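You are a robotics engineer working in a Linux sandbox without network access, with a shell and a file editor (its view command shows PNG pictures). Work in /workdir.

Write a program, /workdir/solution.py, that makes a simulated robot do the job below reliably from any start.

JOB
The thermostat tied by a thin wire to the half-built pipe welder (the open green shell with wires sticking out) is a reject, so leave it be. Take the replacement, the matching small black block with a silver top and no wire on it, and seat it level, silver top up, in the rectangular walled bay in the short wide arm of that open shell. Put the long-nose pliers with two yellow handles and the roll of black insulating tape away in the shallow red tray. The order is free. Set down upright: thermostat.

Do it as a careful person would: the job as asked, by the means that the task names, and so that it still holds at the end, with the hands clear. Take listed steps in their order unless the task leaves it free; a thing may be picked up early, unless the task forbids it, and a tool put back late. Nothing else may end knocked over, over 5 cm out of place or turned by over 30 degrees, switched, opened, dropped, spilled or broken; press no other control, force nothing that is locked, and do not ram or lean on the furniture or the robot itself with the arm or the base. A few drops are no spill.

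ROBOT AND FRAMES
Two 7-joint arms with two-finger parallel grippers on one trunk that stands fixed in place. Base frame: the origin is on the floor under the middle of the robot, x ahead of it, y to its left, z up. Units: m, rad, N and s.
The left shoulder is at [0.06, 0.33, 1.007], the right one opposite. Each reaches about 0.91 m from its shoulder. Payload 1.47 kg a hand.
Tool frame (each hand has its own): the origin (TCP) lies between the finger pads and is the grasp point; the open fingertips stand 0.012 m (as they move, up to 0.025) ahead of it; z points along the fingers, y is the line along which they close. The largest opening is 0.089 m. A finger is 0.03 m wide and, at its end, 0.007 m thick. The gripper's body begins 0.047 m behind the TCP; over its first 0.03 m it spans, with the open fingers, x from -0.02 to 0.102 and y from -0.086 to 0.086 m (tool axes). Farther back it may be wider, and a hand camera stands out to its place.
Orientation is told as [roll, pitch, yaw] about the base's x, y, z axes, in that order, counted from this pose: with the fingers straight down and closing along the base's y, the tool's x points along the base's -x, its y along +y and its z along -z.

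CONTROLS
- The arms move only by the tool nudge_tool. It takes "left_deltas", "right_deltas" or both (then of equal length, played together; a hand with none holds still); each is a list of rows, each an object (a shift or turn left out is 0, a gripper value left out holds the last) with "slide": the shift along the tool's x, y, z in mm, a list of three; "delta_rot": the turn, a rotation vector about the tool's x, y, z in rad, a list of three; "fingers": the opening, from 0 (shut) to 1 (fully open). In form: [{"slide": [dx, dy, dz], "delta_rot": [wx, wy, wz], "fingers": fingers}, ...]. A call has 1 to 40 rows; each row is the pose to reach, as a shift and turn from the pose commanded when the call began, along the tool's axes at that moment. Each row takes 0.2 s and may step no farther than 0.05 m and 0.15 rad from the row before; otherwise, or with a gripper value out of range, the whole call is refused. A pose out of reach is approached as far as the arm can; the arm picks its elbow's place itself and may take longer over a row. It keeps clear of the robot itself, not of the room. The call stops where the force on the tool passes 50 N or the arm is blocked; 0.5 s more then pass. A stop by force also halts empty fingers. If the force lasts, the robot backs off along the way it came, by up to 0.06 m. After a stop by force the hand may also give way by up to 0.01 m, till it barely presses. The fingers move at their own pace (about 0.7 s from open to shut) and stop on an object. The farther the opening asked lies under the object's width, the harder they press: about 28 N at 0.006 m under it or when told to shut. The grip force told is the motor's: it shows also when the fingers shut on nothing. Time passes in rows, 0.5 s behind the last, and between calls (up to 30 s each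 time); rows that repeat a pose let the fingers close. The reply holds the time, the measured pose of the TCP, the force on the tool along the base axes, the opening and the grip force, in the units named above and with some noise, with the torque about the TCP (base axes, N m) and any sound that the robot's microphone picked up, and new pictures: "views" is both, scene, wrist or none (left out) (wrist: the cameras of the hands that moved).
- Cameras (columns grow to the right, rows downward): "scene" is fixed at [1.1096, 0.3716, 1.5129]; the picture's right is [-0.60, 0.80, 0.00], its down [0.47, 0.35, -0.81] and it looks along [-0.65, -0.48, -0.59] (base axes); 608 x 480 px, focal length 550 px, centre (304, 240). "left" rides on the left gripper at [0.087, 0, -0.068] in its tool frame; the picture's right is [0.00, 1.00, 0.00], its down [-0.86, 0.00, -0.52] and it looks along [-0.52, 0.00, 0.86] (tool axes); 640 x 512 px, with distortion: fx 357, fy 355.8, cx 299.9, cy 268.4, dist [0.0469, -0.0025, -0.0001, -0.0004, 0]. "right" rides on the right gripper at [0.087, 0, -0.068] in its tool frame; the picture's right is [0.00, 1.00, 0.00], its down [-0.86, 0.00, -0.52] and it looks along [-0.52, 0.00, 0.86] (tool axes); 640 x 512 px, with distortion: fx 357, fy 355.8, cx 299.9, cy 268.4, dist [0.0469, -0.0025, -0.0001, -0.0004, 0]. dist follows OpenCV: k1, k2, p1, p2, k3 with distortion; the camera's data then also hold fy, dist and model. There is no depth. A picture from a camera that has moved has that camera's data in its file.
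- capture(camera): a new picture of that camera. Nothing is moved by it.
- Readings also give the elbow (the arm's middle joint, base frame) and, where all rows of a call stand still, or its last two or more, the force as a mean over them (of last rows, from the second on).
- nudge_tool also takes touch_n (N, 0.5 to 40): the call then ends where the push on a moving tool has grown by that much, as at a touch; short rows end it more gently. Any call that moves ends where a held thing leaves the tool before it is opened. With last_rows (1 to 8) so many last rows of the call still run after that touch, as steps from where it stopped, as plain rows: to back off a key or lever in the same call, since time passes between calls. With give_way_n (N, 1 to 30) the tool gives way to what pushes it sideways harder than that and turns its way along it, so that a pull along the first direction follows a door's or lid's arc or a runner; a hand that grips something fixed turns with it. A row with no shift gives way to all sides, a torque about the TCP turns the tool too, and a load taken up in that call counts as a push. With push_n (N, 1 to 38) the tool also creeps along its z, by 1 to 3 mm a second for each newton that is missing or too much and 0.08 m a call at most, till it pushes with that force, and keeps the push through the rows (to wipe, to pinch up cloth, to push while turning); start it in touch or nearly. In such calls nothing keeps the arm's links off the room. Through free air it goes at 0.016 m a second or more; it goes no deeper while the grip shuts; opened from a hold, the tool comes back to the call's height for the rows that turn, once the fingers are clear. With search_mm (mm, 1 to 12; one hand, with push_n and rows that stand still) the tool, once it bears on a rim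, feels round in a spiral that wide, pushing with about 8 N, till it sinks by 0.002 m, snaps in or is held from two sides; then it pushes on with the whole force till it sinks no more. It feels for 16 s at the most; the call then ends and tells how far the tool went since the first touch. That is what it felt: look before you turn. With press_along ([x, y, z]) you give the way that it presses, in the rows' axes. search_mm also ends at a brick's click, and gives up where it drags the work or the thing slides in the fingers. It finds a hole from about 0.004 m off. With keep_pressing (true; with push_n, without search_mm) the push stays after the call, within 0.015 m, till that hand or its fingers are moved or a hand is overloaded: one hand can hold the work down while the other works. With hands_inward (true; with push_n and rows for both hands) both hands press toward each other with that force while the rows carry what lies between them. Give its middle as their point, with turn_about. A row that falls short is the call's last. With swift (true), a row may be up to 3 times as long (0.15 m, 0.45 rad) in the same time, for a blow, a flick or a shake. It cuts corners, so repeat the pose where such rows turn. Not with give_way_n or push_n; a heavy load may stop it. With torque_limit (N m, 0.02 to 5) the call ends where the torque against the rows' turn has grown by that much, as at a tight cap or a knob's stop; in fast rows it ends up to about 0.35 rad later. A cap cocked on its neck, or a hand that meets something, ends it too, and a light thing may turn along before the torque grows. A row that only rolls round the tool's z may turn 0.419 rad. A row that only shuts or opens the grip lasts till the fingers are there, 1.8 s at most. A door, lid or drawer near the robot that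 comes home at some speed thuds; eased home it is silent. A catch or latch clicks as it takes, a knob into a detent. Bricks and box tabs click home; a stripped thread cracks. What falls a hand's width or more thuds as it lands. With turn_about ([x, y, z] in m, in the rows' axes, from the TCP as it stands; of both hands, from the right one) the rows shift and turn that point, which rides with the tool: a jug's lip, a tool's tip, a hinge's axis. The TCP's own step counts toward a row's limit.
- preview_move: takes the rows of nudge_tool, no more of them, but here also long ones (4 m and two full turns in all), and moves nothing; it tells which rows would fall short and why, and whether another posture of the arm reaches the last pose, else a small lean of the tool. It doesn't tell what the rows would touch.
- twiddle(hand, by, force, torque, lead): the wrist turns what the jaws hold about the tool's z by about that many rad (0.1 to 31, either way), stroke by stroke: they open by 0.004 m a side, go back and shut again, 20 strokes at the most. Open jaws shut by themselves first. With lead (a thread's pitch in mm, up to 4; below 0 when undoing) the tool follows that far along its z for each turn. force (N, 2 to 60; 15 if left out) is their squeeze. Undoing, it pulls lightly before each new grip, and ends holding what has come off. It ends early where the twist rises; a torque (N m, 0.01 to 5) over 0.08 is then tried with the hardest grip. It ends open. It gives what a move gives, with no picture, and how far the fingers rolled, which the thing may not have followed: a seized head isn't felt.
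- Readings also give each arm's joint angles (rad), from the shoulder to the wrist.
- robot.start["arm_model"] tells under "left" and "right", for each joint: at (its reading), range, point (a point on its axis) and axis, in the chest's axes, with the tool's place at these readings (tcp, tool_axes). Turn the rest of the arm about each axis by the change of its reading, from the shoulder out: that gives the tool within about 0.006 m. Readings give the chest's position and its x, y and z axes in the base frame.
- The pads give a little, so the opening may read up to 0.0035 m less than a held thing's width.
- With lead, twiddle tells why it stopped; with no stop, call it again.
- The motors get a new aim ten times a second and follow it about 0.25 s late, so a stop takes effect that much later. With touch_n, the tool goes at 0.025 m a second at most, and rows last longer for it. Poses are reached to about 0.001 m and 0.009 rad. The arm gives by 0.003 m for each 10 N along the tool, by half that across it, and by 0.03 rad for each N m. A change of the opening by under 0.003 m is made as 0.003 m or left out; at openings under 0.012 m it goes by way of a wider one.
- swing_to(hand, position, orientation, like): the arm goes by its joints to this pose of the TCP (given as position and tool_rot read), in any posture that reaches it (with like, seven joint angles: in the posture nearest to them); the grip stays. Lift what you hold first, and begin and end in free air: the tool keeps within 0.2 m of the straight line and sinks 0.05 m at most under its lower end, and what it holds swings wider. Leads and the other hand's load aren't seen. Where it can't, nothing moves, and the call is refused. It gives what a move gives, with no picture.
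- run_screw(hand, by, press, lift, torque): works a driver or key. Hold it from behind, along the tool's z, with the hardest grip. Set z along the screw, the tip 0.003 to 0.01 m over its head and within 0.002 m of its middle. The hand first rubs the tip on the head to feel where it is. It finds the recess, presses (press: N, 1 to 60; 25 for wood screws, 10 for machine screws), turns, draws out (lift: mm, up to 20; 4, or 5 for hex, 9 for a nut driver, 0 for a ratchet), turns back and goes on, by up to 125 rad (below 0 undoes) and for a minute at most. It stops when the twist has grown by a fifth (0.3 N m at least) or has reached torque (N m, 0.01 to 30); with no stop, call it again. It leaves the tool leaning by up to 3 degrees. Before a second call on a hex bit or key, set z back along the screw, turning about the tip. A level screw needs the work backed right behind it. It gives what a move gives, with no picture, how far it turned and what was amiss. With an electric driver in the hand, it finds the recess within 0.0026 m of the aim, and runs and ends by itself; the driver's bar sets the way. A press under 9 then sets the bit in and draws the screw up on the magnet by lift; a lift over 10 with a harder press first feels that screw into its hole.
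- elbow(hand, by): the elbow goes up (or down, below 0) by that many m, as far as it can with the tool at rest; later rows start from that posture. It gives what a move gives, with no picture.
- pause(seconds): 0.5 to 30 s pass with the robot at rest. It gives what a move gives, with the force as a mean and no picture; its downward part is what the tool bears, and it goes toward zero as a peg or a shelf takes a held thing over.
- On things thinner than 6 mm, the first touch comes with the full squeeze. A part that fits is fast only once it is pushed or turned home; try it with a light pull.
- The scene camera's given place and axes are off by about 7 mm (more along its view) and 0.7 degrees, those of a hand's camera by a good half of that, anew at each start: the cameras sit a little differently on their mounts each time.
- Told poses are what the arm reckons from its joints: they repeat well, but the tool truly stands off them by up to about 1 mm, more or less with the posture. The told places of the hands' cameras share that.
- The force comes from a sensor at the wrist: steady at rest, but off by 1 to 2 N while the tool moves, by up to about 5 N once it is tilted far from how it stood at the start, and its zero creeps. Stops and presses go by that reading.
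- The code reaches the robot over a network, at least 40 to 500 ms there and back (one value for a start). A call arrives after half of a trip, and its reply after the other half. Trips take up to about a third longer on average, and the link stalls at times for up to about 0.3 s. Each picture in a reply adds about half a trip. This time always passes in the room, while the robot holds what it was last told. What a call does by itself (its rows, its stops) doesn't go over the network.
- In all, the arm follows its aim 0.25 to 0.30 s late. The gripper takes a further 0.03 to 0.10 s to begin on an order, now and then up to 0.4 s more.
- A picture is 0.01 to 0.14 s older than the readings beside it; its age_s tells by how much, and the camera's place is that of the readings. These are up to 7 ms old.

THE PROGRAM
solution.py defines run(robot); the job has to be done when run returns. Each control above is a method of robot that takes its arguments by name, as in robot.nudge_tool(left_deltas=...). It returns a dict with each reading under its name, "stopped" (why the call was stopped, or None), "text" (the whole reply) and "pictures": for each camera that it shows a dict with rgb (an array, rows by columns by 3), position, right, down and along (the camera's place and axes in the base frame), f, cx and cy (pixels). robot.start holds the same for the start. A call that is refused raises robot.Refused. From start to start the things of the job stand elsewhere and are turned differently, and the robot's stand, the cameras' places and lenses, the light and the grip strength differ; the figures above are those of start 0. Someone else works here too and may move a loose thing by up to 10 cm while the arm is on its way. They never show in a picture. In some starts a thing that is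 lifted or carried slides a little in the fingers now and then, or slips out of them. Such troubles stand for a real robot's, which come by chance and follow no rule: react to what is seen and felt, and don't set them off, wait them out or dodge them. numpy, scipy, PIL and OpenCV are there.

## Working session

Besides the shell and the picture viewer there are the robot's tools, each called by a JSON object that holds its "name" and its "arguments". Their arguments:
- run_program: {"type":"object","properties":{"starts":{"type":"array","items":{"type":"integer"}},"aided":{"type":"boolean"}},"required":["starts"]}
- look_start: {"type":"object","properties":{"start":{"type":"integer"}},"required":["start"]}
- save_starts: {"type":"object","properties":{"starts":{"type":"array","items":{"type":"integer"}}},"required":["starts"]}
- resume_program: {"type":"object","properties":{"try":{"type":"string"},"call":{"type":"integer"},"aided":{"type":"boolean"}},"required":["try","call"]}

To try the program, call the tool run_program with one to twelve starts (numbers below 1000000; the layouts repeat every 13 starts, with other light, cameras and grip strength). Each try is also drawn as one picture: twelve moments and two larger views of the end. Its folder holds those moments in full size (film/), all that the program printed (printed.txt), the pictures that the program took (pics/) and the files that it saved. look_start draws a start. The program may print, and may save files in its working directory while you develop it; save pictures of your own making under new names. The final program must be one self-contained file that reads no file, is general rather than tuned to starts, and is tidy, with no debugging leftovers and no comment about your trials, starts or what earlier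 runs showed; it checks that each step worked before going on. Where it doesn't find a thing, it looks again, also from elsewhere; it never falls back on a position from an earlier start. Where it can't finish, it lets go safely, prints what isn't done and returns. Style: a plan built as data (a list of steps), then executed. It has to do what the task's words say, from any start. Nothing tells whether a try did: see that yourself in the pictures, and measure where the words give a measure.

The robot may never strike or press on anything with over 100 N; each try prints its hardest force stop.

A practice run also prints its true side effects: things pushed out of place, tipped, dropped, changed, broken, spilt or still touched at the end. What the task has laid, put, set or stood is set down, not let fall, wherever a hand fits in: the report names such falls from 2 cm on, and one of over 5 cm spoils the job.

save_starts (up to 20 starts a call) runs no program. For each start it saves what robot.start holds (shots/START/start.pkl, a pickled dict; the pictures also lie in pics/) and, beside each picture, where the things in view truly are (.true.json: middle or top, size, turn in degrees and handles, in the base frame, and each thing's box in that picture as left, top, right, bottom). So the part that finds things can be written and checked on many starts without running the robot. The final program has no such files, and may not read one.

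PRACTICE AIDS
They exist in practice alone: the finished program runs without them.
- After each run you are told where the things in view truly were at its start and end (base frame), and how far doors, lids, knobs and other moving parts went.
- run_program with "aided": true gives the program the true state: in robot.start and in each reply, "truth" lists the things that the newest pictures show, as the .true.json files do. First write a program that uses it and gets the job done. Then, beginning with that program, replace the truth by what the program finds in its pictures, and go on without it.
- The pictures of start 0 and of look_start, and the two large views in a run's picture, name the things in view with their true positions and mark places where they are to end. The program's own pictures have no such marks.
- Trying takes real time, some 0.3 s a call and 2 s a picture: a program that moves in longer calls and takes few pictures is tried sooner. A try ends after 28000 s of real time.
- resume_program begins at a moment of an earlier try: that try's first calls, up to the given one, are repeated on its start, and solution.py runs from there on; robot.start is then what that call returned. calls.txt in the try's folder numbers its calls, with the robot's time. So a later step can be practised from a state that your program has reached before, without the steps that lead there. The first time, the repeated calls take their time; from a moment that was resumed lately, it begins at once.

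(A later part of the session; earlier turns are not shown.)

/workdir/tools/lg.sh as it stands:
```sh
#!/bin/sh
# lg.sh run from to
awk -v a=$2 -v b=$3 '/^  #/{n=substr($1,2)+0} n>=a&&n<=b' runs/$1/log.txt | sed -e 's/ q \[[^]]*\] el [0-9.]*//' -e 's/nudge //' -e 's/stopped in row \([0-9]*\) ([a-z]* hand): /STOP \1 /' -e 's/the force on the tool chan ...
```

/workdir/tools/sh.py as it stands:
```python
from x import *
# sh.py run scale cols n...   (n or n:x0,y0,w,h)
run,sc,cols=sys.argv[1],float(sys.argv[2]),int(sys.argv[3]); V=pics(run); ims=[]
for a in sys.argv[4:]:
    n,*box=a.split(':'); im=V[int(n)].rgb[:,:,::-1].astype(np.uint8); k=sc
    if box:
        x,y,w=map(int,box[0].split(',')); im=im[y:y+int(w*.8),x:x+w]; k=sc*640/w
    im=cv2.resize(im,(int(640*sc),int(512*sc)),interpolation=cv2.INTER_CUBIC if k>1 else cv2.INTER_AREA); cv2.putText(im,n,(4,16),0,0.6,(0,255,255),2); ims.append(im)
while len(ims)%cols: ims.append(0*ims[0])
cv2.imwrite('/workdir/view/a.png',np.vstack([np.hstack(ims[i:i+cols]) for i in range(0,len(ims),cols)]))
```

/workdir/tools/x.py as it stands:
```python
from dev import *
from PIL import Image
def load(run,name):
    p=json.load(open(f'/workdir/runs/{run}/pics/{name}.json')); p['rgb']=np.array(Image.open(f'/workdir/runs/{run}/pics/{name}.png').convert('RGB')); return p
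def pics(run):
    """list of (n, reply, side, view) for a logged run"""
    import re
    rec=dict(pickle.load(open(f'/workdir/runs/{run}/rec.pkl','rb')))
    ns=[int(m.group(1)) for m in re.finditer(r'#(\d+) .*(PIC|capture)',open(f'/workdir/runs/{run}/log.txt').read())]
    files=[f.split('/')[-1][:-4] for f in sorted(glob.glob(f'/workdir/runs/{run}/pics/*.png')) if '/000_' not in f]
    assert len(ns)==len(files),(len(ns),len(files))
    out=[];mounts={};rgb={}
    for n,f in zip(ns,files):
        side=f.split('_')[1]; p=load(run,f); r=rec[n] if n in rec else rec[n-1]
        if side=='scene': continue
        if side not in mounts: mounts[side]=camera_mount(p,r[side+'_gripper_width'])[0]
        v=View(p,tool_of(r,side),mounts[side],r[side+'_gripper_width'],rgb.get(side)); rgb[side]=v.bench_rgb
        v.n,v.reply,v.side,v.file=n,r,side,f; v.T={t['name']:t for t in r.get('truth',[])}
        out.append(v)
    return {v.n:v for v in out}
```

{"name": "run_program", "arguments": {"starts": [13,20,24,27,28,30], "aided": true}}

```text
start 13: the program ran to its end; ended at 269 s after 86 calls; force stops 0; side effects: none; picture: runs/012_start13/film.png
truly, at the start (base frame, m): spare thermostat middle [0.547, -0.009, 0.815], turned 158.0 degrees; thermostat bay of the half-built welder top [0.532, 0.179, 0.802], turned -73.0 degrees; long-nose pliers middle [0.569, -0.096, 0.805], turned -162.0 degrees; thermostat tray middle [0.74, -0.25, 0.822], turned -75.0 degrees; insulating tape middle [0.558, -0.48, 0.809], turned -174.0 degrees; cord brown core middle [0.561, 0.157, 0.822]; black lamp link middle [0.555, 0.181, 0.813]; short red lamp lead middle [0.564, 0.197, 0.826]; short lead sleeve middle [0.569, 0.205, 0.829], turned -23.0 degrees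; half-built pipe welder middle [0.539, 0.172, 0.82], turned -73.0 degrees; rubber band middle [0.541, 0.245, 0.822]; long red lamp lead middle [0.602, 0.166, 0.825]; cord blue core middle [0.609, 0.148, 0.822]; splice sleeve middle [0.618, 0.163, 0.826], turned -23.0 degrees; bubble wrap middle [0.538, 0.272, 0.82], its own corners [[0.542, 0.319, 0.817], [0.562, 0.245, 0.827], [0.58, 0.233, 0.826], [0.55, 0.315, 0.809]], 44% lying open; thermostat capillary middle [0.603, 0.213, 0.823]
truly, at the end (base frame, m): spare thermostat middle [0.53, 0.179, 0.817], turned 107.0 degrees; thermostat bay of the half-built welder top [0.532, 0.179, 0.802], turned -73.0 degrees; long-nose pliers middle [0.732, -0.232, 0.81], turned -138.0 degrees; thermostat tray middle [0.743, -0.256, 0.817], turned -76.0 degrees; insulating tape middle [0.784, -0.261, 0.816], turned 157.0 degrees; taped sheet of dot stickers middle [0.487, 0.36, 0.768], its own corners [[0.477, 0.38, 0.748], [0.477, 0.34, 0.748], [0.498, 0.34, 0.788], [0.498, 0.38, 0.788]], 53% lying open; bubble wrap middle [0.538, 0.272, 0.82], its own corners [[0.542, 0.319, 0.817], [0.562, 0.245, 0.827], [0.58, 0.233, 0.826], [0.55, 0.315, 0.809]], 44% lying open; rubber band middle [0.541, 0.245, 0.822]; solder wire middle [0.644, 0.375, 0.82]; finished welder flex middle [0.657, -0.395, 0.806]; half-built pipe welder middle [0.539, 0.172, 0.82], turned -73.0 degrees; short lead sleeve middle [0.567, 0.206, 0.829], turned -25.0 degrees; taped sheet of dot stickers middle [0.482, 0.255, 0.754], its own corners [[0.468, 0.29, 0.72], [0.468, 0.22, 0.72], [0.498, 0.22, 0.788], [0.498, 0.29, 0.788]], 46% lying open; short red lamp lead middle [0.565, 0.197, 0.826]; thermostat capillary middle [0.603, 0.213, 0.823]; black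 lamp link middle [0.555, 0.182, 0.813]
truly, parts that move: long-nose pliers moving arm turns from 0 (shut) to -14 (open) degrees: 0 at the start, -14 to 0 on the way, 0 at the end; finished welder dial turns from 0 (shut) to 240 (open) degrees: 0 at the start, 0 to 0 on the way, 0 at the end
put the long-nose pliers in the red tray: the fingers met something beside the pliers; looking again
done: seat the spare thermostat in the shell's bay
done: put the insulating tape in the red tray
done: put the long-nose pliers in the red tray

start 20: the program ran to its end; ended at 397 s after 134 calls; force stops 0; side effects: none; picture: runs/012_start20/film.png
truly, at the start (base frame, m): spare thermostat middle [0.633, -0.05, 0.815], turned 75.0 degrees; thermostat bay of the half-built welder top [0.582, 0.179, 0.802], turned -73.0 degrees; long-nose pliers middle [0.731, -0.138, 0.805], turned -4.0 degrees; thermostat tray middle [0.768, -0.224, 0.817], turned -92.0 degrees; insulating tape middle [0.602, -0.255, 0.809], turned -144.0 degrees; cord brown core middle [0.611, 0.157, 0.822]; short red lamp lead middle [0.614, 0.197, 0.826]; half-built pipe welder middle [0.589, 0.172, 0.82], turned -73.0 degrees; rubber band middle [0.591, 0.245, 0.822]; short lead sleeve middle [0.619, 0.205, 0.829], turned -23.0 degrees; bubble wrap middle [0.588, 0.272, 0.82], its own corners [[0.592, 0.319, 0.817], [0.612, 0.245, 0.827], [0.63, 0.233, 0.826], [0.6, 0.315, 0.809]], 44% lying open; long red lamp lead middle [0.652, 0.166, 0.825]; cord blue core middle [0.659, 0.147, 0.823]; splice sleeve middle [0.668, 0.163, 0.827], turned -23.0 degrees; thermostat capillary middle [0.653, 0.213, 0.823]; taped sheet of dot stickers middle [0.532, 0.255, 0.754],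 its own corners [[0.518, 0.29, 0.72], [0.518, 0.22, 0.72], [0.548, 0.22, 0.788], [0.548, 0.29, 0.788]], 46% lying open
truly, at the end (base frame, m): spare thermostat middle [0.581, 0.18, 0.817], turned 106.0 degrees; thermostat bay of the half-built welder top [0.582, 0.179, 0.802], turned -73.0 degrees; long-nose pliers middle [0.772, -0.244, 0.809], turned 28.0 degrees; thermostat tray middle [0.768, -0.224, 0.815], turned -91.0 degrees; insulating tape middle [0.732, -0.205, 0.813], turned -116.0 degrees; bubble wrap middle [0.594, 0.446, 0.813], its own corners [[0.598, 0.401, 0.819], [0.562, 0.469, 0.822], [0.555, 0.464, 0.808], [0.592, 0.401, 0.808]], 39% lying open; wrapped heating plate middle [0.595, 0.454, 0.811], turned 118.0 degrees; taped sheet of dot stickers middle [0.537, 0.36, 0.768], its own corners [[0.527, 0.38, 0.748], [0.527, 0.34, 0.748], [0.548, 0.34, 0.788], [0.548, 0.38, 0.788]], 53% lying open; steel stand foot middle [0.622, 0.373, 0.809], turned -63.0 degrees; bubble wrap middle [0.588, 0.272, 0.82], its own corners [[0.592, 0.319, 0.817], [0.612, 0.245, 0.827], [0.63, 0.233, 0.826], [0.6, 0.315, 0.809]], 44% lying open; flat heat sink middle [0.65, 0.485, 0.808], turned 45.0 degrees; bare heating plate middle [0.615, 0.6, 0.809], turned -4.0 degrees; rubber band middle [0.591, 0.245, 0.822]; flat heat sink middle [0.668, 0.408, 0.808], turned 36.0 degrees; smoothing paddle middle [0.666, 0.424, 0.82], turned 44.0 degrees; flat heat sink middle [0.68, 0.531, 0.808], turned 45.0 degrees
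truly, parts that move: long-nose pliers moving arm turns from 0 (shut) to -14 (open) degrees: 0 at the start, -14 to 0 on the way, 0 at the end
put the long-nose pliers in the red tray: the fingers met something beside the pliers; looking again
put the long-nose pliers in the red tray: the fingers met something beside the pliers; looking again
put the long-nose pliers in the red tray: the fingers met something beside the pliers; looking again
put the long-nose pliers in the red tray: the fingers met something beside the pliers; looking again
put the long-nose pliers in the red tray: the fingers did not close on the pliers; looking again
done: seat the spare thermostat in the shell's bay
done: put the insulating tape in the red tray
done: put the long-nose pliers in the red tray

start 24: the program ran to its end; ended at 885 s after 301 calls; force stops 0; side effects: long-nose pliers was let fall 3 cm into its place; picture: runs/012_start24/film.png
truly, at the start (base frame, m): spare thermostat middle [0.637, 0.009, 0.815], turned -112.0 degrees; thermostat bay of the half-built welder top [0.632, 0.229, 0.802], turned -73.0 degrees; long-nose pliers middle [0.738, -0.078, 0.805], turned -176.0 degrees; thermostat tray middle [0.819, -0.167, 0.817], turned -90.0 degrees; insulating tape middle [0.912, -0.503, 0.811], turned 15.0 degrees; cord brown core middle [0.661, 0.207, 0.822]; black lamp link middle [0.655, 0.231, 0.813]; half-built pipe welder middle [0.639, 0.222, 0.82], turned -73.0 degrees; short red lamp lead middle [0.665, 0.247, 0.826]; rubber band middle [0.641, 0.295, 0.822]; short lead sleeve middle [0.669, 0.255, 0.829], turned -23.0 degrees; bubble wrap middle [0.638, 0.322, 0.82], its own corners [[0.642, 0.369, 0.817], [0.662, 0.295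, 0.827], [0.68, 0.283, 0.826], [0.65, 0.365, 0.809]], 44% lying open; long red lamp lead middle [0.702, 0.216, 0.825]; cord blue core middle [0.709, 0.197, 0.823]; taped sheet of dot stickers middle [0.582, 0.305, 0.754], its own corners [[0.568, 0.34, 0.72], [0.568, 0.27, 0.72], [0.598, 0.27, 0.788], [0.598, 0.34, 0.788]], 46% lying open; splice sleeve middle [0.718, 0.213, 0.827], turned -23.0 degrees
truly, at the end (base frame, m): spare thermostat middle [0.634, 0.228, 0.817], turned -72.0 degrees; thermostat bay of the half-built welder top [0.635, 0.23, 0.802], turned -72.0 degrees; long-nose pliers middle [0.754, -0.068, 0.805], turned -168.0 degrees; thermostat tray middle [0.819, -0.168, 0.815], turned -89.0 degrees; insulating tape middle [0.864, -0.185, 0.813], turned 2.0 degrees; taped sheet of dot stickers middle [0.587, 0.41, 0.768], its own corners [[0.577, 0.43, 0.748], [0.577, 0.39, 0.748], [0.598, 0.39, 0.788], [0.598, 0.43, 0.788]], 53% lying open; bubble wrap middle [0.639, 0.323, 0.82], its own corners [[0.642, 0.37, 0.817], [0.664, 0.296, 0.827], [0.682, 0.284, 0.825], [0.65, 0.366, 0.809]], 44% lying open; steel stand foot middle [0.672, 0.423, 0.809], turned -63.0 degrees; rubber band middle [0.643, 0.296, 0.822]; taped sheet of dot stickers middle [0.582, 0.305, 0.754], its own corners [[0.568, 0.34, 0.72], [0.568, 0.27, 0.72], [0.598, 0.27, 0.788], [0.598, 0.34, 0.788]], 46% lying open; half-built pipe welder middle [0.642, 0.222, 0.82], turned -72.0 degrees; wide sleeve middle [0.693, 0.394, 0.801], turned -33.0 degrees; flat heat sink middle [0.718, 0.458, 0.808], turned 36.0 degrees; short red lamp lead middle [0.667, 0.248, 0.826]; smoothing paddle middle [0.716, 0.474, 0.82], turned 44.0 degrees; black lamp link middle [0.658, 0.232, 0.813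]
truly, parts that move: long-nose pliers moving arm turns from 0 (shut) to -14 (open) degrees: 0 at the start, -14 to 0 on the way, 0 at the end; finished welder dial turns from 0 (shut) to 240 (open) degrees: 0 at the start, 0 to 0 on the way, 0 at the end
he shell's bay: the thermostat has slipped in the fingers; looking again
put the insulating tape in the red tray: the right arm stopped in row 7 (right hand): the held thing left the tool; the commanded pose is now the measured one; looking again
put the insulating tape in the red tray: the tray is no longer where it was; looking again
put the long-nose pliers in the red tray: the pliers is sliding out of the fingers; looking again
put the long-nose pliers in the red tray: the pliers is sliding out of the fingers; looking again
put the long-nose pliers in the red tray: the fingers met something beside the pliers; looking again
put the long-nose pliers in the red tray: the fingers met something beside the pliers; looking again
put the long-nose pliers in the red tray: the fingers met something beside the pliers; looking again
put the long-nose pliers in the red tray: the fingers met something beside the pliers; looking again
put the long-nose pliers in the red tray: the fingers met something beside the pliers; looking again
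put the long-nose pliers in the red tray: the fingers met something beside the pliers; looking again
put the long-nose pliers in the red tray: the fingers met something beside the pliers; looking again
put the long-nose pliers in the red tray: the fingers met something beside the pliers; looking again
put the long-nose pliers in the red tray: the fingers met something beside the pliers; looking again
put the long-nose pliers in the red tray: the fingers met something beside the pliers; looking again
put the long-nose pliers in the red tray: the fingers met something beside the pliers; looking again
put the long-nose pliers in the red tray: the fingers met something beside the pliers; looking again
put the long-nose pliers in the red tray: the fingers met something beside the pliers; looking again
put the long-nose pliers in the red tray: the fingers met something beside the pliers; looking again
put the long-nose pliers in the red tray: the fingers met something beside the pliers; looking again
put the long-nose pliers in the red tray: the fingers met something beside the pliers; looking again
put the long-nose pliers in the red tray: the fingers met something beside the pliers; looking again
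put the long-nose pliers in the red tray: the fingers met something beside the pliers; looking again
done: seat the spare thermostat in the shell's bay
done: put the insulating tape in the red tray
NOT DONE: put the long-nose pliers in the red tray

start 27: the program ran to its end; ended at 355 s after 126 calls; force stops 0; side effects: none; picture: runs/012_start27/film.png
truly, at the start (base frame, m): spare thermostat middle [0.586, -0.013, 0.815], turned 55.0 degrees; thermostat bay of the half-built welder top [0.582, 0.229, 0.802], turned -73.0 degrees; long-nose pliers middle [0.642, -0.078, 0.805], turned -178.0 degrees; thermostat tray middle [0.8, -0.188, 0.818], turned -1.0 degrees; insulating tape middle [0.721, -0.316, 0.813], turned 125.0 degrees; long-nose pliers moving arm middle [0.615, -0.1, 0.805], turned to 0.0 degrees (shut 0.0, open -14.0); cord brown core middle [0.611, 0.207, 0.822]; short red lamp lead middle [0.615, 0.247, 0.826]; half-built pipe welder middle [0.589, 0.222, 0.82], turned -73.0 degrees; short lead sleeve middle [0.619, 0.255, 0.829], turned -23.0 degrees; rubber band middle [0.591, 0.295, 0.822]; long red lamp lead middle [0.652, 0.216, 0.825]; cord blue core middle [0.659, 0.197, 0.823]; bubble wrap middle [0.588, 0.322, 0.82], its own corners [[0.592, 0.369, 0.817], [0.612, 0.295, 0.827], [0.63, 0.283, 0.826], [0.6, 0.365, 0.809]], 44% lying open; splice sleeve middle [0.668, 0.213, 0.827], turned -23.0 degrees; finished welder flex middle [0.703, -0.347, 0.806]
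truly, at the end (base frame, m): spare thermostat middle [0.581, 0.226, 0.817], turned -73.0 degrees; thermostat bay of the half-built welder top [0.583, 0.229, 0.802], turned -73.0 degrees; long-nose pliers middle [0.797, -0.186, 0.814], turned -124.0 degrees; thermostat tray middle [0.8, -0.188, 0.818], turned -1.0 degrees; insulating tape middle [0.784, -0.149, 0.815], turned 124.0 degrees; taped sheet of dot stickers middle [0.537, 0.41, 0.768], its own corners [[0.527, 0.43, 0.748], [0.527, 0.39, 0.748], [0.548, 0.39, 0.788], [0.548, 0.43, 0.788]], 53% lying open; bubble wrap middle [0.588, 0.322, 0.82], its own corners [[0.592, 0.369, 0.817], [0.612, 0.295, 0.827], [0.63, 0.283, 0.826], [0.6, 0.365, 0.809]], 44% lying open; steel stand foot middle [0.622, 0.423, 0.809], turned -63.0 degrees; rubber band middle [0.591, 0.295, 0.822]; wide sleeve middle [0.643, 0.394, 0.801], turned -33.0 degrees; half-built pipe welder middle [0.589, 0.221, 0.82], turned -73.0 degrees; taped sheet of dot stickers middle [0.532, 0.305, 0.754], its own corners [[0.518, 0.34, 0.72], [0.518, 0.27, 0.72], [0.548, 0.27, 0.788], [0.548, 0.34, 0.788]], 46% lying open; short lead sleeve middle [0.619, 0.255, 0.829], turned -24.0 degrees; short red lamp lead middle [0.615, 0.247, 0.826]; solder wire middle [0.694, 0.425, 0.82]; black lamp link middle [0.605, 0.231, 0.813]
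truly, parts that move: long-nose pliers moving arm turns from 0 (shut) to -14 (open) degrees: 0 at the start, -14 to 0 on the way, 0 at the end
put the long-nose pliers in the red tray: the pliers is sliding out of the fingers; looking again
put the long-nose pliers in the red tray: the pliers is sliding out of the fingers; looking again
put the long-nose pliers in the red tray: the pliers is sliding out of the fingers; looking again
put the long-nose pliers in the red tray: the right arm stopped in row 5 (right hand): the held thing left the tool; the commanded pose is now the measured one; looking again
done: seat the spare thermostat in the shell's bay
done: put the insulating tape in the red tray
done: put the long-nose pliers in the red tray

start 28: the program ran to its end; ended at 878 s after 306 calls; force stops 0; side effects: thermostat tray was pushed out of place; picture: runs/012_start28/film.png
truly, at the start (base frame, m): spare thermostat middle [0.532, 0.051, 0.815], turned -93.0 degrees; thermostat bay of the half-built welder top [0.532, 0.229, 0.802], turned -73.0 degrees; long-nose pliers middle [0.621, -0.081, 0.805], turned 179.0 degrees; thermostat tray middle [0.725, -0.209, 0.816], turned -19.0 degrees; insulating tape middle [0.569, -0.4, 0.809], turned -118.0 degrees; cord brown core middle [0.561, 0.207, 0.822]; black lamp link middle [0.555, 0.231, 0.813]; short red lamp lead middle [0.565, 0.247, 0.826]; short lead sleeve middle [0.569, 0.255, 0.829], turned -23.0 degrees; half-built pipe welder middle [0.539, 0.222, 0.82], turned -73.0 degrees; cord blue core middle [0.609, 0.197, 0.823]; long red lamp lead middle [0.602, 0.216, 0.825]; cord grommet middle [0.616, 0.106, 0.808], turned -76.0 degrees; splice sleeve middle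 [0.618, 0.213, 0.827], turned -23.0 degrees; rubber band middle [0.541, 0.295, 0.822]; long-nose pliers moving arm middle [0.593, -0.102, 0.805], turned to 0.0 degrees (shut 0.0, open -14.0)
truly, at the end (base frame, m): spare thermostat middle [0.531, 0.227, 0.817], turned -74.0 degrees; thermostat bay of the half-built welder top [0.532, 0.229, 0.802], turned -73.0 degrees; long-nose pliers middle [0.65, -0.239, 0.816], turned -103.0 degrees; thermostat tray middle [0.651, -0.238, 0.818], turned -40.0 degrees; insulating tape middle [0.742, -0.149, 0.809], turned -65.0 degrees; rubber band middle [0.536, 0.521, 0.814]; bubble wrap middle [0.544, 0.497, 0.813], its own corners [[0.548, 0.451, 0.819], [0.512, 0.519, 0.822], [0.505, 0.514, 0.808], [0.542, 0.451, 0.808]], 39% lying open; wrapped heating plate middle [0.545, 0.504, 0.811], turned 118.0 degrees; bubble wrap middle [0.538, 0.322, 0.82], its own corners [[0.542, 0.369, 0.817], [0.562, 0.295, 0.827], [0.58, 0.283, 0.826], [0.55, 0.365, 0.809]], 44% lying open; steel stand foot middle [0.572, 0.423, 0.809], turned -63.0 degrees; taped sheet of dot stickers middle [0.487, 0.41, 0.768], its own corners [[0.477, 0.43, 0.748], [0.477, 0.39, 0.748], [0.498, 0.39, 0.788], [0.498, 0.43, 0.788]], 53% lying open; rubber band middle [0.541, 0.295, 0.822]; finished welder flex middle [0.593, -0.372, 0.808]; flat heat sink middle [0.6, 0.535, 0.808], turned 45.0 degrees; flat heat sink middle [0.618, 0.458, 0.808], turned 36.0 degrees; half-built pipe welder middle [0.539, 0.222, 0.82], turned -73.0 degrees
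truly, parts that move: long-nose pliers moving arm turns from 0 (shut) to -14 (open) degrees: 0 at the start, -14 to 0 on the way, 0 at the end; finished welder dial turns from 0 (shut) to 240 (open) degrees: 0 at the start, 0 to 0 on the way, 0 at the end
put the long-nose pliers in the red tray: the pliers is sliding out of the fingers; looking again
put the long-nose pliers in the red tray: the pliers is sliding out of the fingers; looking again
put the long-nose pliers in the red tray: the pliers is sliding out of the fingers; looking again
put the long-nose pliers in the red tray: the tray is no longer where it was; looking again
put the long-nose pliers in the red tray: the pliers does not go down into its place; looking again
put the long-nose pliers in the red tray: the pliers is sliding out of the fingers; looking again
put the long-nose pliers in the red tray: the tray is no longer where it was; looking again
put the long-nose pliers in the red tray: the fingers met something beside the pliers; looking again
put the long-nose pliers in the red tray: the fingers met something beside the pliers; looking again
put the long-nose pliers in the red tray: the fingers met something beside the pliers; looking again
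put the long-nose pliers in the red tray: the fingers did not close on the pliers; looking again
put the long-nose pliers in the red tray: the tray is no longer where it was; looking again
done: seat the spare thermostat in the shell's bay
done: put the insulating tape in the red tray
done: put the long-nose pliers in the red tray

start 30: the program ran to its end; ended at 868 s after 376 calls; force stops 0; side effects: none; picture: runs/012_start30/film.png
truly, at the start (base frame, m): spare thermostat middle [0.66, 0.03, 0.815], turned 73.0 degrees; thermostat bay of the half-built welder top [0.632, 0.279, 0.802], turned -73.0 degrees; long-nose pliers middle [0.692, -0.028, 0.805], turned -178.0 degrees; thermostat tray middle [0.818, -0.122, 0.817], turned -91.0 degrees; insulating tape middle [0.676, -0.203, 0.809], turned -59.0 degrees; cord brown core middle [0.661, 0.257, 0.822]; black lamp link middle [0.655, 0.281, 0.813]; short red lamp lead middle [0.664, 0.298, 0.826]; half-built pipe welder middle [0.639, 0.272, 0.82], turned -73.0 degrees; short lead sleeve middle [0.669, 0.305, 0.829], turned -23.0 degrees; rubber band middle [0.641, 0.345, 0.822]; long red lamp lead middle [0.702, 0.266, 0.825]; bubble wrap middle [0.638, 0.372, 0.82], its own corners [[0.642, 0.419, 0.817], [0.662, 0.345, 0.827], [0.68, 0.333, 0.826], [0.65, 0.415, 0.809]], 44% lying open; cord blue core middle [0.709, 0.247, 0.823]; splice sleeve middle [0.718, 0.263, 0.827], turned -23.0 degrees; thermostat capillary middle [0.703, 0.313, 0.823]
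truly, at the end (base frame, m): spare thermostat middle [0.632, 0.279, 0.817], turned 109.0 degrees; thermostat bay of the half-built welder top [0.632, 0.279, 0.802], turned -73.0 degrees; long-nose pliers middle [0.814, -0.101, 0.809], turned -153.0 degrees; thermostat tray middle [0.818, -0.123, 0.815], turned -91.0 degrees; insulating tape middle [0.859, -0.135, 0.813], turned -61.0 degrees; bubble wrap middle [0.638, 0.372, 0.82], its own corners [[0.642, 0.419, 0.817], [0.662, 0.345, 0.827], [0.68, 0.333, 0.826], [0.65, 0.415, 0.809]], 44% lying open; taped sheet of dot stickers middle [0.587, 0.461, 0.768], its own corners [[0.577, 0.481, 0.748], [0.577, 0.441, 0.748], [0.598, 0.441, 0.788], [0.598, 0.481, 0.788]], 53% lying open; rubber band middle [0.641, 0.345, 0.822]; bubble wrap middle [0.644, 0.547, 0.813], its own corners [[0.648, 0.501, 0.819], [0.612, 0.569, 0.822], [0.605, 0.564, 0.808], [0.642, 0.501, 0.808]], 39% lying open; rubber band middle [0.636, 0.571, 0.814]; wrapped heating plate middle [0.645, 0.554, 0.811], turned 118.0 degrees; steel stand foot middle [0.672, 0.473, 0.809], turned -63.0 degrees; taped sheet of dot stickers middle [0.582, 0.355, 0.754], its own corners [[0.568, 0.39, 0.72], [0.568, 0.32, 0.72], [0.598, 0.32, 0.788], [0.598, 0.39, 0.788]], 46% lying open; half-built pipe welder middle [0.639, 0.272, 0.82], turned -73.0 degrees; thermostat capillary middle [0.703, 0.313, 0.823]; flat heat sink middle [0.718, 0.508, 0.808], turned 36.0 degrees
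truly, parts that move: long-nose pliers moving arm turns from 0 (shut) to -14 (open) degrees: 0 at the start, -14 to 0 on the way, 0 at the end; finished welder dial turns from 0 (shut) to 240 (open) degrees: 0 at the start, 0 to 0 on the way, 0 at the end
seat the spare thermostat in the shell's bay: the thermostat is no longer where it was; looking again
put the long-nose pliers in the red tray: the pliers is sliding out of the fingers; looking again
put the long-nose pliers in the red tray: the pliers is sliding out of the fingers; looking again
put the long-nose pliers in the red tray: the pliers is sliding out of the fingers; looking again
put the long-nose pliers in the red tray: the pliers is sliding out of the fingers; looking again
put the long-nose pliers in the red tray: the pliers is sliding out of the fingers; looking again
put the long-nose pliers in the red tray: the pliers is sliding out of the fingers; looking again
put the long-nose pliers in the red tray: the pliers is sliding out of the fingers; looking again
put the long-nose pliers in the red tray: the pliers is sliding out of the fingers; looking again
put the long-nose pliers in the red tray: the pliers is sliding out of the fingers; looking again
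put the long-nose pliers in the red tray: the pliers is sliding out of the fingers; looking again
put the long-nose pliers in the red tray: the pliers is sliding out of the fingers; looking again
put the long-nose pliers in the red tray: the pliers is sliding out of the fingers; looking again
put the long-nose pliers in the red tray: the pliers is sliding out of the fingers; looking again
put the long-nose pliers in the red tray: the pliers is sliding out of the fingers; looking again
put the long-nose pliers in the red tray: the pliers is sliding out of the fingers; looking again
put the long-nose pliers in the red tray: the pliers is sliding out of the fingers; looking again
put the long-nose pliers in the red tray: the right arm stopped in row 7 (right hand): the held thing left the tool; the commanded pose is now the measured one; looking again
put the long-nose pliers in the red tray: the pliers is sliding out of the fingers; looking again
done: seat the spare thermostat in the shell's bay
done: put the insulating tape in the red tray
done: put the long-nose pliers in the red tray
```

```bash
cd /workdir && for s in 13 20 24 27 28 30; do echo == $s; grep -h 'SET DOWN thermostat\|PRESSED\|held thermostat\|aslant thermostat' runs/012_start$s/log.txt | cut -c1-190 | head -12; done
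```

```text
== 13
    held thermostat support 0.68 moved [-0.2  0.1 -0.5  0.7  8.3  3. ] at [547.1  -8.2 837.9   0.2 -22.2] 0.1s TRUE [0.547, -0.008, 0.854] yaw 158.0 tilt 0 [0.838, 0.869]
    held thermostat support 0.85 moved [  0.   -0.2   0.1  -1.2  16.2 -10.4] at [514.2 173.8 837.8   0.9 -73.7] 0.1s TRUE [0.514, 0.174, 0.854] yaw 107.0 tilt 0 [0.838, 0.869]
SET DOWN thermostat off [-0.5 -0.5  4.6  0.1  8.6  1.6] tips 10.9
SET PRESSED off [ 0.5  1.   0.5  3.7 -7.9  0.1]
    aslant thermostat support 0.93 at [530.4 177.8 802.8   1.4 106.5] 1.9s TRUE [0.53, 0.179, 0.817] yaw 107.0 tilt 0 [0.802, 0.833]
    aslant thermostat support 0.94 at [530.1 177.8 803.5   1.3 106.2] 2.1s TRUE [0.53, 0.179, 0.817] yaw 107.0 tilt 0 [0.802, 0.833]
    aslant thermostat support 0.93 at [530.3 177.8 802.9   1.4 106.6] 1.5s TRUE [0.53, 0.179, 0.817] yaw 107.0 tilt 0 [0.802, 0.833]
== 20
    held thermostat support 0.83 moved [ 0.1  0.1 -0.1  0.7  6.3 -3.7] at [ 633.3  -50.7  838.9    0.4 -105.7] 0.1s TRUE [0.634, -0.051, 0.854] yaw 74.0 tilt 0 [0.839, 0.869]
    held thermostat support 0.86 moved [-0.1 -0.2 -0.1 -1.7 -6.5  4.3] at [564.8 173.2 837.7   0.3 -72.8] 0.1s TRUE [0.565, 0.174, 0.853] yaw 107.0 tilt 0 [0.837, 0.868]
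SET DOWN thermostat off [-0.3 -0.6  4.5 -2.4 -4.3  1.2] tips 11.0
SET PRESSED off [ 0.2 -0.2 -0.7  0.7  3.9  0.6]
    aslant thermostat support 0.89 at [580.7 179.4 804.2   1.3 105.9] 1.6s TRUE [0.581, 0.18, 0.817] yaw 106.0 tilt 0 [0.802, 0.833]
    aslant thermostat support 0.87 at [580.8 179.4 803.9   1.2 105.9] 1.7s TRUE [0.581, 0.18, 0.817] yaw 106.0 tilt 0 [0.802, 0.833]
    aslant thermostat support 0.92 at [580.6 179.5 803.3   1.1 106. ] 1.4s TRUE [0.581, 0.18, 0.817] yaw 106.0 tilt 0 [0.802, 0.833]
== 24
SET DOWN thermostat off [-0.2  0.6 18.4 10.3 -1.5  1.9] tips 21.8
    aslant thermostat support 0.79 at [691.7 -22.9 802.1  15.9  69.7] 2.2s TRUE [0.688, -0.022, 0.815] yaw -110.0 tilt 0 [0.8, 0.83]
    held thermostat support 0.31 moved [-0.1  0.6 -1.4  0.2  7.2 28.9] at [ 692.   -24.   836.8   15.9 -108.5] 0.1s TRUE [0.689, -0.023, 0.852] yaw -110.0 tilt 0 [0.836, 0.867]
SET DOWN thermostat off [-0.6 -2.2 -7.6  4.3  1.4 -1.3] tips 6.6
    aslant thermostat support 0.85 at [689.  -21.4 801.    3.2  69.8] 1.5s TRUE [0.689, -0.021, 0.815] yaw -110.0 tilt 0 [0.8, 0.83]
SET DOWN thermostat off [-0.  -0.6  0.9  2.9 -3.  -1.1] tips 4.6
    aslant thermostat support 0.87 at [640.4   5.2 798.7   5.1  69.7] 1.1s TRUE [0.639, 0.005, 0.815] yaw -110.0 tilt 0 [0.8, 0.83]
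    held thermostat support 0.57 moved [ 0.1  0.3  0.3 -2.9 28.9 -4.7] at [ 641.2    6.9  837.8    4.4 -112. ] 0.1s TRUE [0.639, 0.006, 0.854] yaw -112.0 tilt 1 [0.838, 0.869]
    held thermostat support 0.68 moved [  0.2   0.2   0.9  -5.4  20.2 -10.9] at [615.4 223.7 839.8   1.2 -74. ] 0.1s TRUE [0.616, 0.222, 0.855] yaw -73.0 tilt 4 [0.839, 0.871]
SET DOWN thermostat off [-0.1  1.1  6.8  5.2 -1.8 -2.7] tips 10.9
SET PRESSED off [ 0.3  0.1 -0.1 -0.8  6.9  4.4]
    aslant thermostat support 0.92 at [633.3 228.1 804.2   1.  108.1] 1.5s TRUE [0.634, 0.228, 0.817] yaw -72.0 tilt 0 [0.802, 0.833]
== 27
    held thermostat support 0.92 moved [ 0.2 -0.1 -4.2  0.5 32.3  0.4] at [584.4 -14.7 834.1   1.9  56. ] 0.1s TRUE [0.586, -0.013, 0.849] yaw 56.0 tilt 1 [0.834, 0.865]
    held thermostat support 0.92 moved [ -0.   -0.1  -4.5  -0.6 -21.6  -2.8] at [565.1 224.2 834.4   1.1 -72.8] 0.1s TRUE [0.566, 0.221, 0.85] yaw -73.0 tilt 1 [0.834, 0.865]
SET DOWN thermostat off [ 0.1 -0.8 -1.2  2.3 -4.2  4.3] tips 13.5
SET PRESSED off [-0.2  1.   0.2 -5.5  5.  -2.2]
    aslant thermostat support 0.88 at [580.8 227.7 804.4   1.3 107.6] 3.2s TRUE [0.581, 0.226, 0.817] yaw -73.0 tilt 0 [0.802, 0.833]
    aslant thermostat support 0.86 at [580.7 227.9 804.4   0.9 107.6] 1.3s TRUE [0.581, 0.226, 0.817] yaw -73.0 tilt 0 [0.802, 0.833]
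== 28
    held thermostat support 0.82 moved [ 0.  -0.  -0.7  0.1 16.   4.9] at [532.1  52.9 838.    0.6 -92.2] 0.1s TRUE [0.532, 0.051, 0.853] yaw -93.0 tilt 0 [0.838, 0.869]
    held thermostat support 0.90 moved [-0.  -0.1 -1.6 -1.   3.  -3.2] at [514.8 223.9 836.3   0.3 -73.4] 0.1s TRUE [0.515, 0.222, 0.852] yaw -74.0 tilt 1 [0.836, 0.867]
SET DOWN thermostat off [-0.5 -0.5  2.5 -5.5 -0.3 -0.6] tips 11.0
SET PRESSED off [ 1.   0.5 -0.   6.5 -1.2  4.8]
    aslant thermostat support 0.91 at [530.4 228.1 803.6   2.1 105.6] 2.8s TRUE [0.531, 0.227, 0.817] yaw -74.0 tilt 0 [0.802, 0.833]
    aslant thermostat support 0.93 at [530.5 228.1 803.1   0.9 105.9] 1.3s TRUE [0.531, 0.227, 0.817] yaw -74.0 tilt 0 [0.802, 0.833]
    aslant thermostat support 0.91 at [530.7 228.2 802.7   1.5 105.7] 1.0s TRUE [0.531, 0.227, 0.817] yaw -74.0 tilt 0 [0.802, 0.833]
    aslant thermostat support 0.94 at [530.6 228.5 803.7   1.1 105.8] 2.0s TRUE [0.531, 0.227, 0.817] yaw -74.0 tilt 0 [0.802, 0.833]
== 30
    held thermostat support 0.73 moved [-0.2  0.1  0.3  1.1 -8.1 -2.6] at [ 689.2   88.1  838.3    0.5 -108.1] 0.1s TRUE [0.689, 0.089, 0.853] yaw 72.0 tilt 0 [0.837, 0.868]
    held thermostat support 0.76 moved [-0.4  0.1 -0.3  0.8 -0.1 -1.5] at [616.  274.7 838.    0.2 -73.1] 0.1s TRUE [0.616, 0.275, 0.852] yaw 107.0 tilt 0 [0.837, 0.868]
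SET DOWN thermostat off [ 0.1  0.8  3.5  2.8 -1.5  2.4] tips 10.0
SET PRESSED off [ 0.1 -0.2 -0.4 -1.1 -0.3 -2.5]
    aslant thermostat support 0.95 at [632.2 278.4 803.3   2.  109.3] 2.0s TRUE [0.632, 0.279, 0.817] yaw 109.0 tilt 0 [0.802, 0.833]
    aslant thermostat support 0.96 at [632.4 278.4 802.9   1.6 109.4] 1.0s TRUE [0.632, 0.279, 0.817] yaw 109.0 tilt 0 [0.802, 0.833]
    aslant thermostat support 0.94 at [632.4 278.5 803.2   1.1 109.6] 1.7s TRUE [0.632, 0.279, 0.817] yaw 109.0 tilt 0 [0.802, 0.833]
    aslant thermostat support 0.93 at [632.3 278.9 803.2   1.  109.5] 1.3s TRUE [0.632, 0.279, 0.817] yaw 109.0 tilt 0 [0.802, 0.833]
```

```bash
cd /workdir && for s in 27 28 30; do echo == $s; grep -h 'held pliers' runs/012_start$s/log.txt | cut -c17-190 | head -14; done; grep -n 'PLAN pliers' -A12 runs/012_start13/log.txt | sed -e 's/ q \[[^]]*\] el [0-9.]*//' | cut -c1-200 | head -14
```

```text
== 27
support 0.73 moved [-0.   0.1 -2.2 -0.2 28.6  3.4] at [667.3 -85.7 839.7   1.3   2.4] 0.1s TRUE [0.643, -0.082, 0.849] yaw -171.0 tilt 0 [0.67, -0.085, 0.844]
support 0.76 moved [ 0.3  0.1 -3.3 -0.1 44.7 -1.3] at [668.8 -85.5 838.6   2.3   2.8] 0.1s TRUE [0.645, -0.082, 0.849] yaw -171.0 tilt 0 [0.672, -0.085, 0.845]
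support 0.77 moved [-0.   0.1 -1.9 -0.2 23.8 -3.8] at [669.7 -85.3 840.8   0.9   2.8] 0.1s TRUE [0.646, -0.082, 0.849] yaw -171.0 tilt 0 [0.673, -0.085, 0.844]
support 0.73 moved [-0.1  0.1 -1.1 -0.1  7.6 -2.6] at [672.  -84.7 840.    1.8   4.5] 0.1s TRUE [0.649, -0.082, 0.849] yaw -169.0 tilt 0 [0.676, -0.085, 0.845]
support 0.83 moved [-0.1 -0.1 -0.2 -0.1  5.8  3.4] at [ 819.6 -172.7  840.2    2.5   54. ] 0.1s TRUE [0.802, -0.188, 0.851] yaw -119.0 tilt 1 [0.822, -0.169, 0.846]
== 28
support 0.71 moved [ 0.  -0.  -1.6 -0.2 30.3  1.6] at [645.5 -90.4 838.6   1.9  -1.3] 0.1s TRUE [0.622, -0.085, 0.847] yaw -174.0 tilt 0 [0.649, -0.09, 0.842]
support 0.76 moved [ 0.  -0.1 -1.1 -0.2 32.9 12.3] at [647.6 -90.2 839.    1.8  -1.5] 0.1s TRUE [0.624, -0.084, 0.847] yaw -174.0 tilt 0 [0.651, -0.09, 0.842]
support 0.73 moved [ 0.  -0.1 -1.2 -0.2 33.   4.1] at [652.5 -80.5 839.    1.8  -6.4] 0.1s TRUE [0.629, -0.073, 0.847] yaw -179.0 tilt 0 [0.656, -0.08, 0.843]
support 0.73 moved [-0.1  0.  -1.  -0.3 26.2 -3.1] at [654.7 -81.9 839.6   1.4  -7. ] 0.1s TRUE [0.631, -0.074, 0.847] yaw -180.0 tilt 0 [0.657, -0.082, 0.842]
support 0.79 moved [-0.1 -0.2 -0.  -0.3  4.1  5.5] at [ 714.6 -177.4  841.9    1.5   94.9] 0.1s TRUE [0.712, -0.202, 0.849] yaw -78.0 tilt 0 [0.714, -0.174, 0.845]
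support 0.76 moved [-0.2 -0.3 -1.5 -0.3 -4.1 16.7] at [ 712.5 -178.1  842.8    5.6   97. ] 0.1s TRUE [0.71, -0.202, 0.852] yaw -76.0 tilt 5 [0.712, -0.175, 0.845]
support 0.77 moved [-0.1  0.  -0.2 -0.4 13.7  2.7] at [ 713.9 -175.8  843.3    2.3   92.5] 0.1s TRUE [0.71, -0.2, 0.851] yaw -80.0 tilt 4 [0.714, -0.173, 0.846]
support 0.72 moved [-0.1 -0.4 -0.1 -0.2  5.2 22.5] at [ 710.3 -178.3  845.7    7.    94.9] 0.1s TRUE [0.707, -0.203, 0.855] yaw -78.0 tilt 5 [0.71, -0.176, 0.848]
support 0.76 moved [-0.2 -0.   0.1 -0.3 -4.9  0.5] at [ 708.7 -175.1  845.6    1.8   94.3] 0.1s TRUE [0.706, -0.2, 0.852] yaw -79.0 tilt 3 [0.709, -0.173, 0.848]
support 0.71 moved [ -0.1  -0.3   0.4   0.1 -58.5  24.6] at [ 697.9 -178.6  843.4   10.8  105. ] 0.1s TRUE [0.699, -0.207, 0.847] yaw -67.0 tilt 13 [0.697, -0.179, 0.848]
support 0.76 moved [ -0.1  -0.   -0.4  -0.  -20.8   4.6] at [ 697.4 -185.3  839.9    1.6  102. ] 0.1s TRUE [0.698, -0.212, 0.848] yaw -71.0 tilt 2 [0.697, -0.185, 0.844]
support 0.85 moved [   0.1    0.1    0.3   -0.2 -220.5    1.7] at [ 698.8 -185.   830.4   12.   102.7] 0.1s TRUE [0.7, -0.212, 0.829] yaw -70.0 tilt 9 [0.699, -0.184, 0.829]
support 0.85 moved [  0.1  -0.   -0.4  -0.2 -11.6   1.7] at [ 698.6 -185.1  850.    12.5  102.7] 0.1s TRUE [0.7, -0.212, 0.848] yaw -71.0 tilt 9 [0.699, -0.184, 0.848]
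support 0.86 moved [  0.   -0.   -0.5  -0.2 -11.4   0.3] at [ 698.  -185.3  849.9    1.6  101.9] 0.1s TRUE [0.699, -0.212, 0.854] yaw -71.0 tilt 5 [0.698, -0.185, 0.848]
== 30
support 0.76 moved [ 0.4  0.3 -2.7 -0.2 52.8 -4.1] at [716.9 -35.5 833.9   3.    1.5] 0.1s TRUE [0.694, -0.032, 0.845] yaw -172.0 tilt 0 [0.721, -0.036, 0.84]
support 0.74 moved [ 0.7  0.1 -3.8  0.1 74.4 -7. ] at [719.  -36.3 831.5   4.3   0.8] 0.1s TRUE [0.696, -0.032, 0.842] yaw -172.0 tilt 4 [0.722, -0.036, 0.836]
support 0.74 moved [ 0.4  0.3 -2.6 -0.1 51.  -4.3] at [719.6 -34.6 834.3   2.8   1.7] 0.1s TRUE [0.696, -0.031, 0.845] yaw -171.0 tilt 0 [0.724, -0.035, 0.84]
support 0.77 moved [ 0.1  0.3 -2.2 -0.3 28.2 -1.8] at [721.8 -33.5 834.2   1.7   2.8] 0.1s TRUE [0.698, -0.03, 0.843] yaw -170.0 tilt 0 [0.725, -0.034, 0.838]
support 0.73 moved [ 0.4  0.3 -2.5 -0.1 47.8  4.2] at [722.4 -32.8 834.6   2.7   4.1] 0.1s TRUE [0.699, -0.03, 0.845] yaw -169.0 tilt 0 [0.726, -0.033, 0.84]
support 0.76 moved [-0.1  0.3 -2.3 -0.3 17.9 -4.3] at [724.3 -33.7 836.4   1.1   3.6] 0.1s TRUE [0.7, -0.031, 0.844] yaw -169.0 tilt 0 [0.727, -0.034, 0.84]
support 0.76 moved [ 0.2  0.3 -2.1 -0.2 34.4 -7.4] at [725.9 -33.1 835.7   2.    4.6] 0.1s TRUE [0.702, -0.031, 0.845] yaw -168.0 tilt 0 [0.729, -0.033, 0.84]
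support 0.76 moved [ 0.2  0.2 -2.  -0.2 38.8  3. ] at [726.1 -32.5 833.8   2.2   6. ] 0.1s TRUE [0.702, -0.03, 0.843] yaw -167.0 tilt 0 [0.73, -0.033, 0.838]
support 0.74 moved [ 0.2  0.2 -1.9 -0.2 33.4  3.6] at [727.7 -31.9 835.8   1.9   6. ] 0.1s TRUE [0.704, -0.03, 0.845] yaw -167.0 tilt 0 [0.731, -0.032, 0.84]
support 0.72 moved [ 0.1  0.5 -3.3 -0.5 33.3  3.8] at [728.8 -33.4 832.6   1.9   6.7] 0.1s TRUE [0.705, -0.032, 0.841] yaw -166.0 tilt 3 [0.732, -0.033, 0.837]
support 0.76 moved [ 0.2  0.2 -2.3 -0.3 35.2  1.6] at [730.1 -33.4 835.1   2.1   7. ] 0.1s TRUE [0.706, -0.032, 0.844] yaw -166.0 tilt 0 [0.734, -0.033, 0.84]
support 0.76 moved [ 0.2  0.3 -2.  -0.3 35.2 -2.8] at [731.1 -33.  836.1   2.    7.6] 0.1s TRUE [0.707, -0.031, 0.845] yaw -166.0 tilt 0 [0.734, -0.033, 0.841]
support 0.72 moved [ 0.2  0.2 -1.7 -0.3 35.5  8.5] at [732.3 -32.2 836.2   2.    8.8] 0.1s TRUE [0.708, -0.031, 0.845] yaw -164.0 tilt 0 [0.736, -0.032, 0.841]
support 0.74 moved [ 0.1  0.2 -1.8 -0.2 33.6  1. ] at [733.2 -34.1 836.2   1.8   7.9] 0.1s TRUE [0.709, -0.033, 0.845] yaw -165.0 tilt 0 [0.736, -0.034, 0.84]
90:PLAN pliers right Tray cost 4.0 pads [-62.    0.    4.5] open 61 lean 0 start [596.3 -95.9 800.    0.   17.7] place [ 752.5 -223.8  803.3    2.4   42.3] gaps pick 83.1 place 13.8 body 2.2 6.4s
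91-  #41 151.8 nudge r n=5 [0.5373, -0.1151, 0.8795] w 0.0615 0.1 F [0.0, -0.2, 0.0]  PIC 
92-    refit pliers support 0.79 moved [ 0.3 -0.4 -0.  -0.1  0.9 -1.3] TRUE [0.569, -0.096, 0.805] yaw -162.0 tilt 0 [0.596, -0.096, 0.801]
93-  #42 153.0 nudge r n=2 [0.5382, -0.1148, 0.8549] w 0.0615 0.1 F [-0.2, 0.2, 0.1]   
94-  #43 155.2 nudge r n=7 [0.5374, -0.1148, 0.8243] w 0.0615 0.0 F [-0.3, 0.1, 0.1] touch  
95-  #44 156.8 nudge r n=6 [0.5375, -0.1148, 0.8206] w 0.0615 0.3 F [-0.1, -0.2, 0.3] touch  stopped in row 5 (right hand): the force on the tool changed by as much as was asked; the commanded pose no
96-  #45 157.8 nudge r n=1 [0.5372, -0.1148, 0.8227] w 0.0615 0.0 F [0.1, 0.1, -0.2]   
97-  #46 159.9 nudge r n=1 [0.5386, -0.1152, 0.8248] w 0.0325 26.5 F [-0.4, -1.2, 3.8]    heard: thud
98-  #47 162.6 nudge r n=7 [0.5388, -0.1155, 0.8715] w 0.032 28.2 F [-0.3, -0.1, -1.8]  PIC 
99-    held pliers support 0.65 moved [ -0.1   0.    1.6   0.6 -23.3 -21.9] at [597.4 -98.4 849.8   1.3  16.3] 0.1s TRUE [0.572, -0.1, 0.857] yaw -157.0 tilt 8 [0.599, -0.097, 0.854]
100-  #48 166.1 nudge r n=13 [0.7082, -0.2632, 0.8694] w 0.032 27.3 F [-0.3, -0.2, -1.6]  PIC 
101-    held pliers support 0.63 moved [-0.1 -0.   0.   0.2 -7.3  2.2] at [ 753.3 -223.6  845.5    2.1   42.1] 0.1s TRUE [0.731, -0.236, 0.854] yaw -131.0 tilt 5 [0.754, -0.221, 0.849]
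102-    refit tray support 0.91 moved [-1.  -0.1  1.3  1.3  5.9  1.4] TRUE [0.738, -0.253, 0.818] yaw -75.0 tilt 3 [0.8, 0.837]
--
```

```bash
cd /workdir && sh tools/lg.sh 012_start13 48 70 200 | grep -v 'spot\|#.* n=[0-9]* .*PIC $'; cd tools; python sh.py 012_start13 0.6 3 47 48 53 55 58 60
```

```text
    held pliers support 0.63 moved [-0.1 -0.   0.   0.2 -7.3  2.2] at [ 753.3 -223.6  845.5    2.1   42.1] 0.1s TRUE [0.731, -0.236, 0.854] yaw -131.0 tilt 5 [0.754, -0.221, 0.849]
    refit tray support 0.91 moved [-1.  -0.1  1.3  1.3  5.9  1.4] TRUE [0.738, -0.253, 0.818] yaw -75.0 tilt 3 [0.8, 0.837]
  #49 168.8 r n=9 [0.708, -0.2643, 0.8402] w 0.032 27.5 F [-0.4, -0.4, -1.3] touch  
  #50 171.1 r n=15 [0.7085, -0.264, 0.8341] w 0.032 27.5 F [-0.3, 0.1, 0.8] touch  STOP 8 touch
SET DOWN pliers off [ 0.3 -0.5  5.  -3.4 -2.3 -1.6] tips 2.9
  #51 172.2 r n=1 [0.7083, -0.2635, 0.8333] w 0.0505 0.1 F [-0.4, 0.7, 0.6]   
  #52 173.9 r n=4 [0.7085, -0.2635, 0.8847] w 0.0508 0.2 F [0.1, -0.3, -0.1]   
LOCATED tray [ 743.  -256.9  801.6    1.7  104.4] TRUE [0.743, -0.256, 0.817] yaw -76.0 tilt 2 [0.8, 0.834]
    aslant pliers support 0.92 at [ 757.  -222.1  802.2   12.7   41.9] 1.5s TRUE [0.732, -0.232, 0.81] yaw -138.0 tilt 11 [0.757, -0.222, 0.806]
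LOCATED pliers [ 757.  -222.1  802.2   12.7   41.9] TRUE [0.732, -0.232, 0.81] yaw -138.0 tilt 11 [0.757, -0.222, 0.806]
  #56 184.8 r n=9 [0.4008, -0.4497, 1.0795] w 0.0355 0.2 F [-0.3, 0.1, -0.2]   
LOCATED shell [532.5 179.1 800.2   0.   17. ] TRUE [0.532, 0.179, 0.802] yaw -73.0 tilt None None
    aslant thermostat support 0.94 at [530.1 177.8 803.5   1.3 106.2] 2.1s TRUE [0.53, 0.179, 0.817] yaw 107.0 tilt 0 [0.802, 0.833]
LOCATED thermostat [530.1 177.8 803.5   1.3 106.2] TRUE [0.53, 0.179, 0.817] yaw 107.0 tilt 0 [0.802, 0.833]
  #60 198.6 l n=9 [0.3999, 0.4511, 1.0796] w 0.0355 0.0 F [0.0, 0.0, -0.2]   
LOCATED tray [ 743.2 -256.2  801.7    1.5  104.4] TRUE [0.743, -0.256, 0.817] yaw -76.0 tilt 2 [0.8, 0.834]
    aslant tape support 1.00 at [ 784.4 -260.7  805.8    2.7    0.1] 1.0s TRUE [0.784, -0.261, 0.816] yaw 157.0 tilt 2 [0.805, 0.826]
LOCATED tape [ 783.7 -260.6  804.7    1.5    0. ] TRUE [0.784, -0.261, 0.816] yaw 157.0 tilt 2 [0.805, 0.826]
LOCATED tray [ 742.5 -256.4  801.     1.5  104.3] TRUE [0.743, -0.256, 0.817] yaw -76.0 tilt 2 [0.8, 0.834]
    aslant pliers support 0.92 at [ 757.7 -222.1  806.1   14.9   42. ] 1.6s TRUE [0.732, -0.232, 0.81] yaw -138.0 tilt 11 [0.757, -0.222, 0.806]
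LOCATED pliers [ 757.7 -222.1  806.1   14.9   42. ] TRUE [0.732, -0.232, 0.81] yaw -138.0 tilt 11 [0.757, -0.222, 0.806]
PLAN pliers right Tray cost 3.5 pads [-62.    0.    4.5] open 61 lean 15 start [ 757.7 -222.1  806.1   14.9   42. ] place [ 757.5 -227.6  802.5    1.7   41.3] gaps pick 8.8 place 14.2 body 2.8 3.5s
    refit pliers support 0.86 moved [ 0.1 -0.  -0.4 -0.4 -7.4 -8.5] TRUE [0.732, -0.232, 0.81] yaw -138.0 tilt 11 [0.757, -0.222, 0.806]
  #68 221.6 r n=2 [0.7049, -0.2507, 0.862] w 0.0607 0.0 F [0.0, -0.1, -0.1]   
  #69 223.6 r n=6 [0.7087, -0.2572, 0.8342] w 0.0607 0.6 F [-0.5, 0.4, 1.4] touch  
  #70 225.1 r n=7 [0.7087, -0.2577, 0.834] w 0.0607 0.5 F [-0.7, 0.1, 1.1] touch  STOP 4 touch
PRINT put the long-nose pliers in the red tray: the fingers met something beside the pliers; looking againTraceback (most recent call last):
  File "/workdir/tools/sh.py", line 5, in <module>
    n,*box=a.split(':'); im=V[int(n)].rgb[:,:,::-1].astype(np.uint8); k=sc
                            ~^^^^^^^^
KeyError: 60
```

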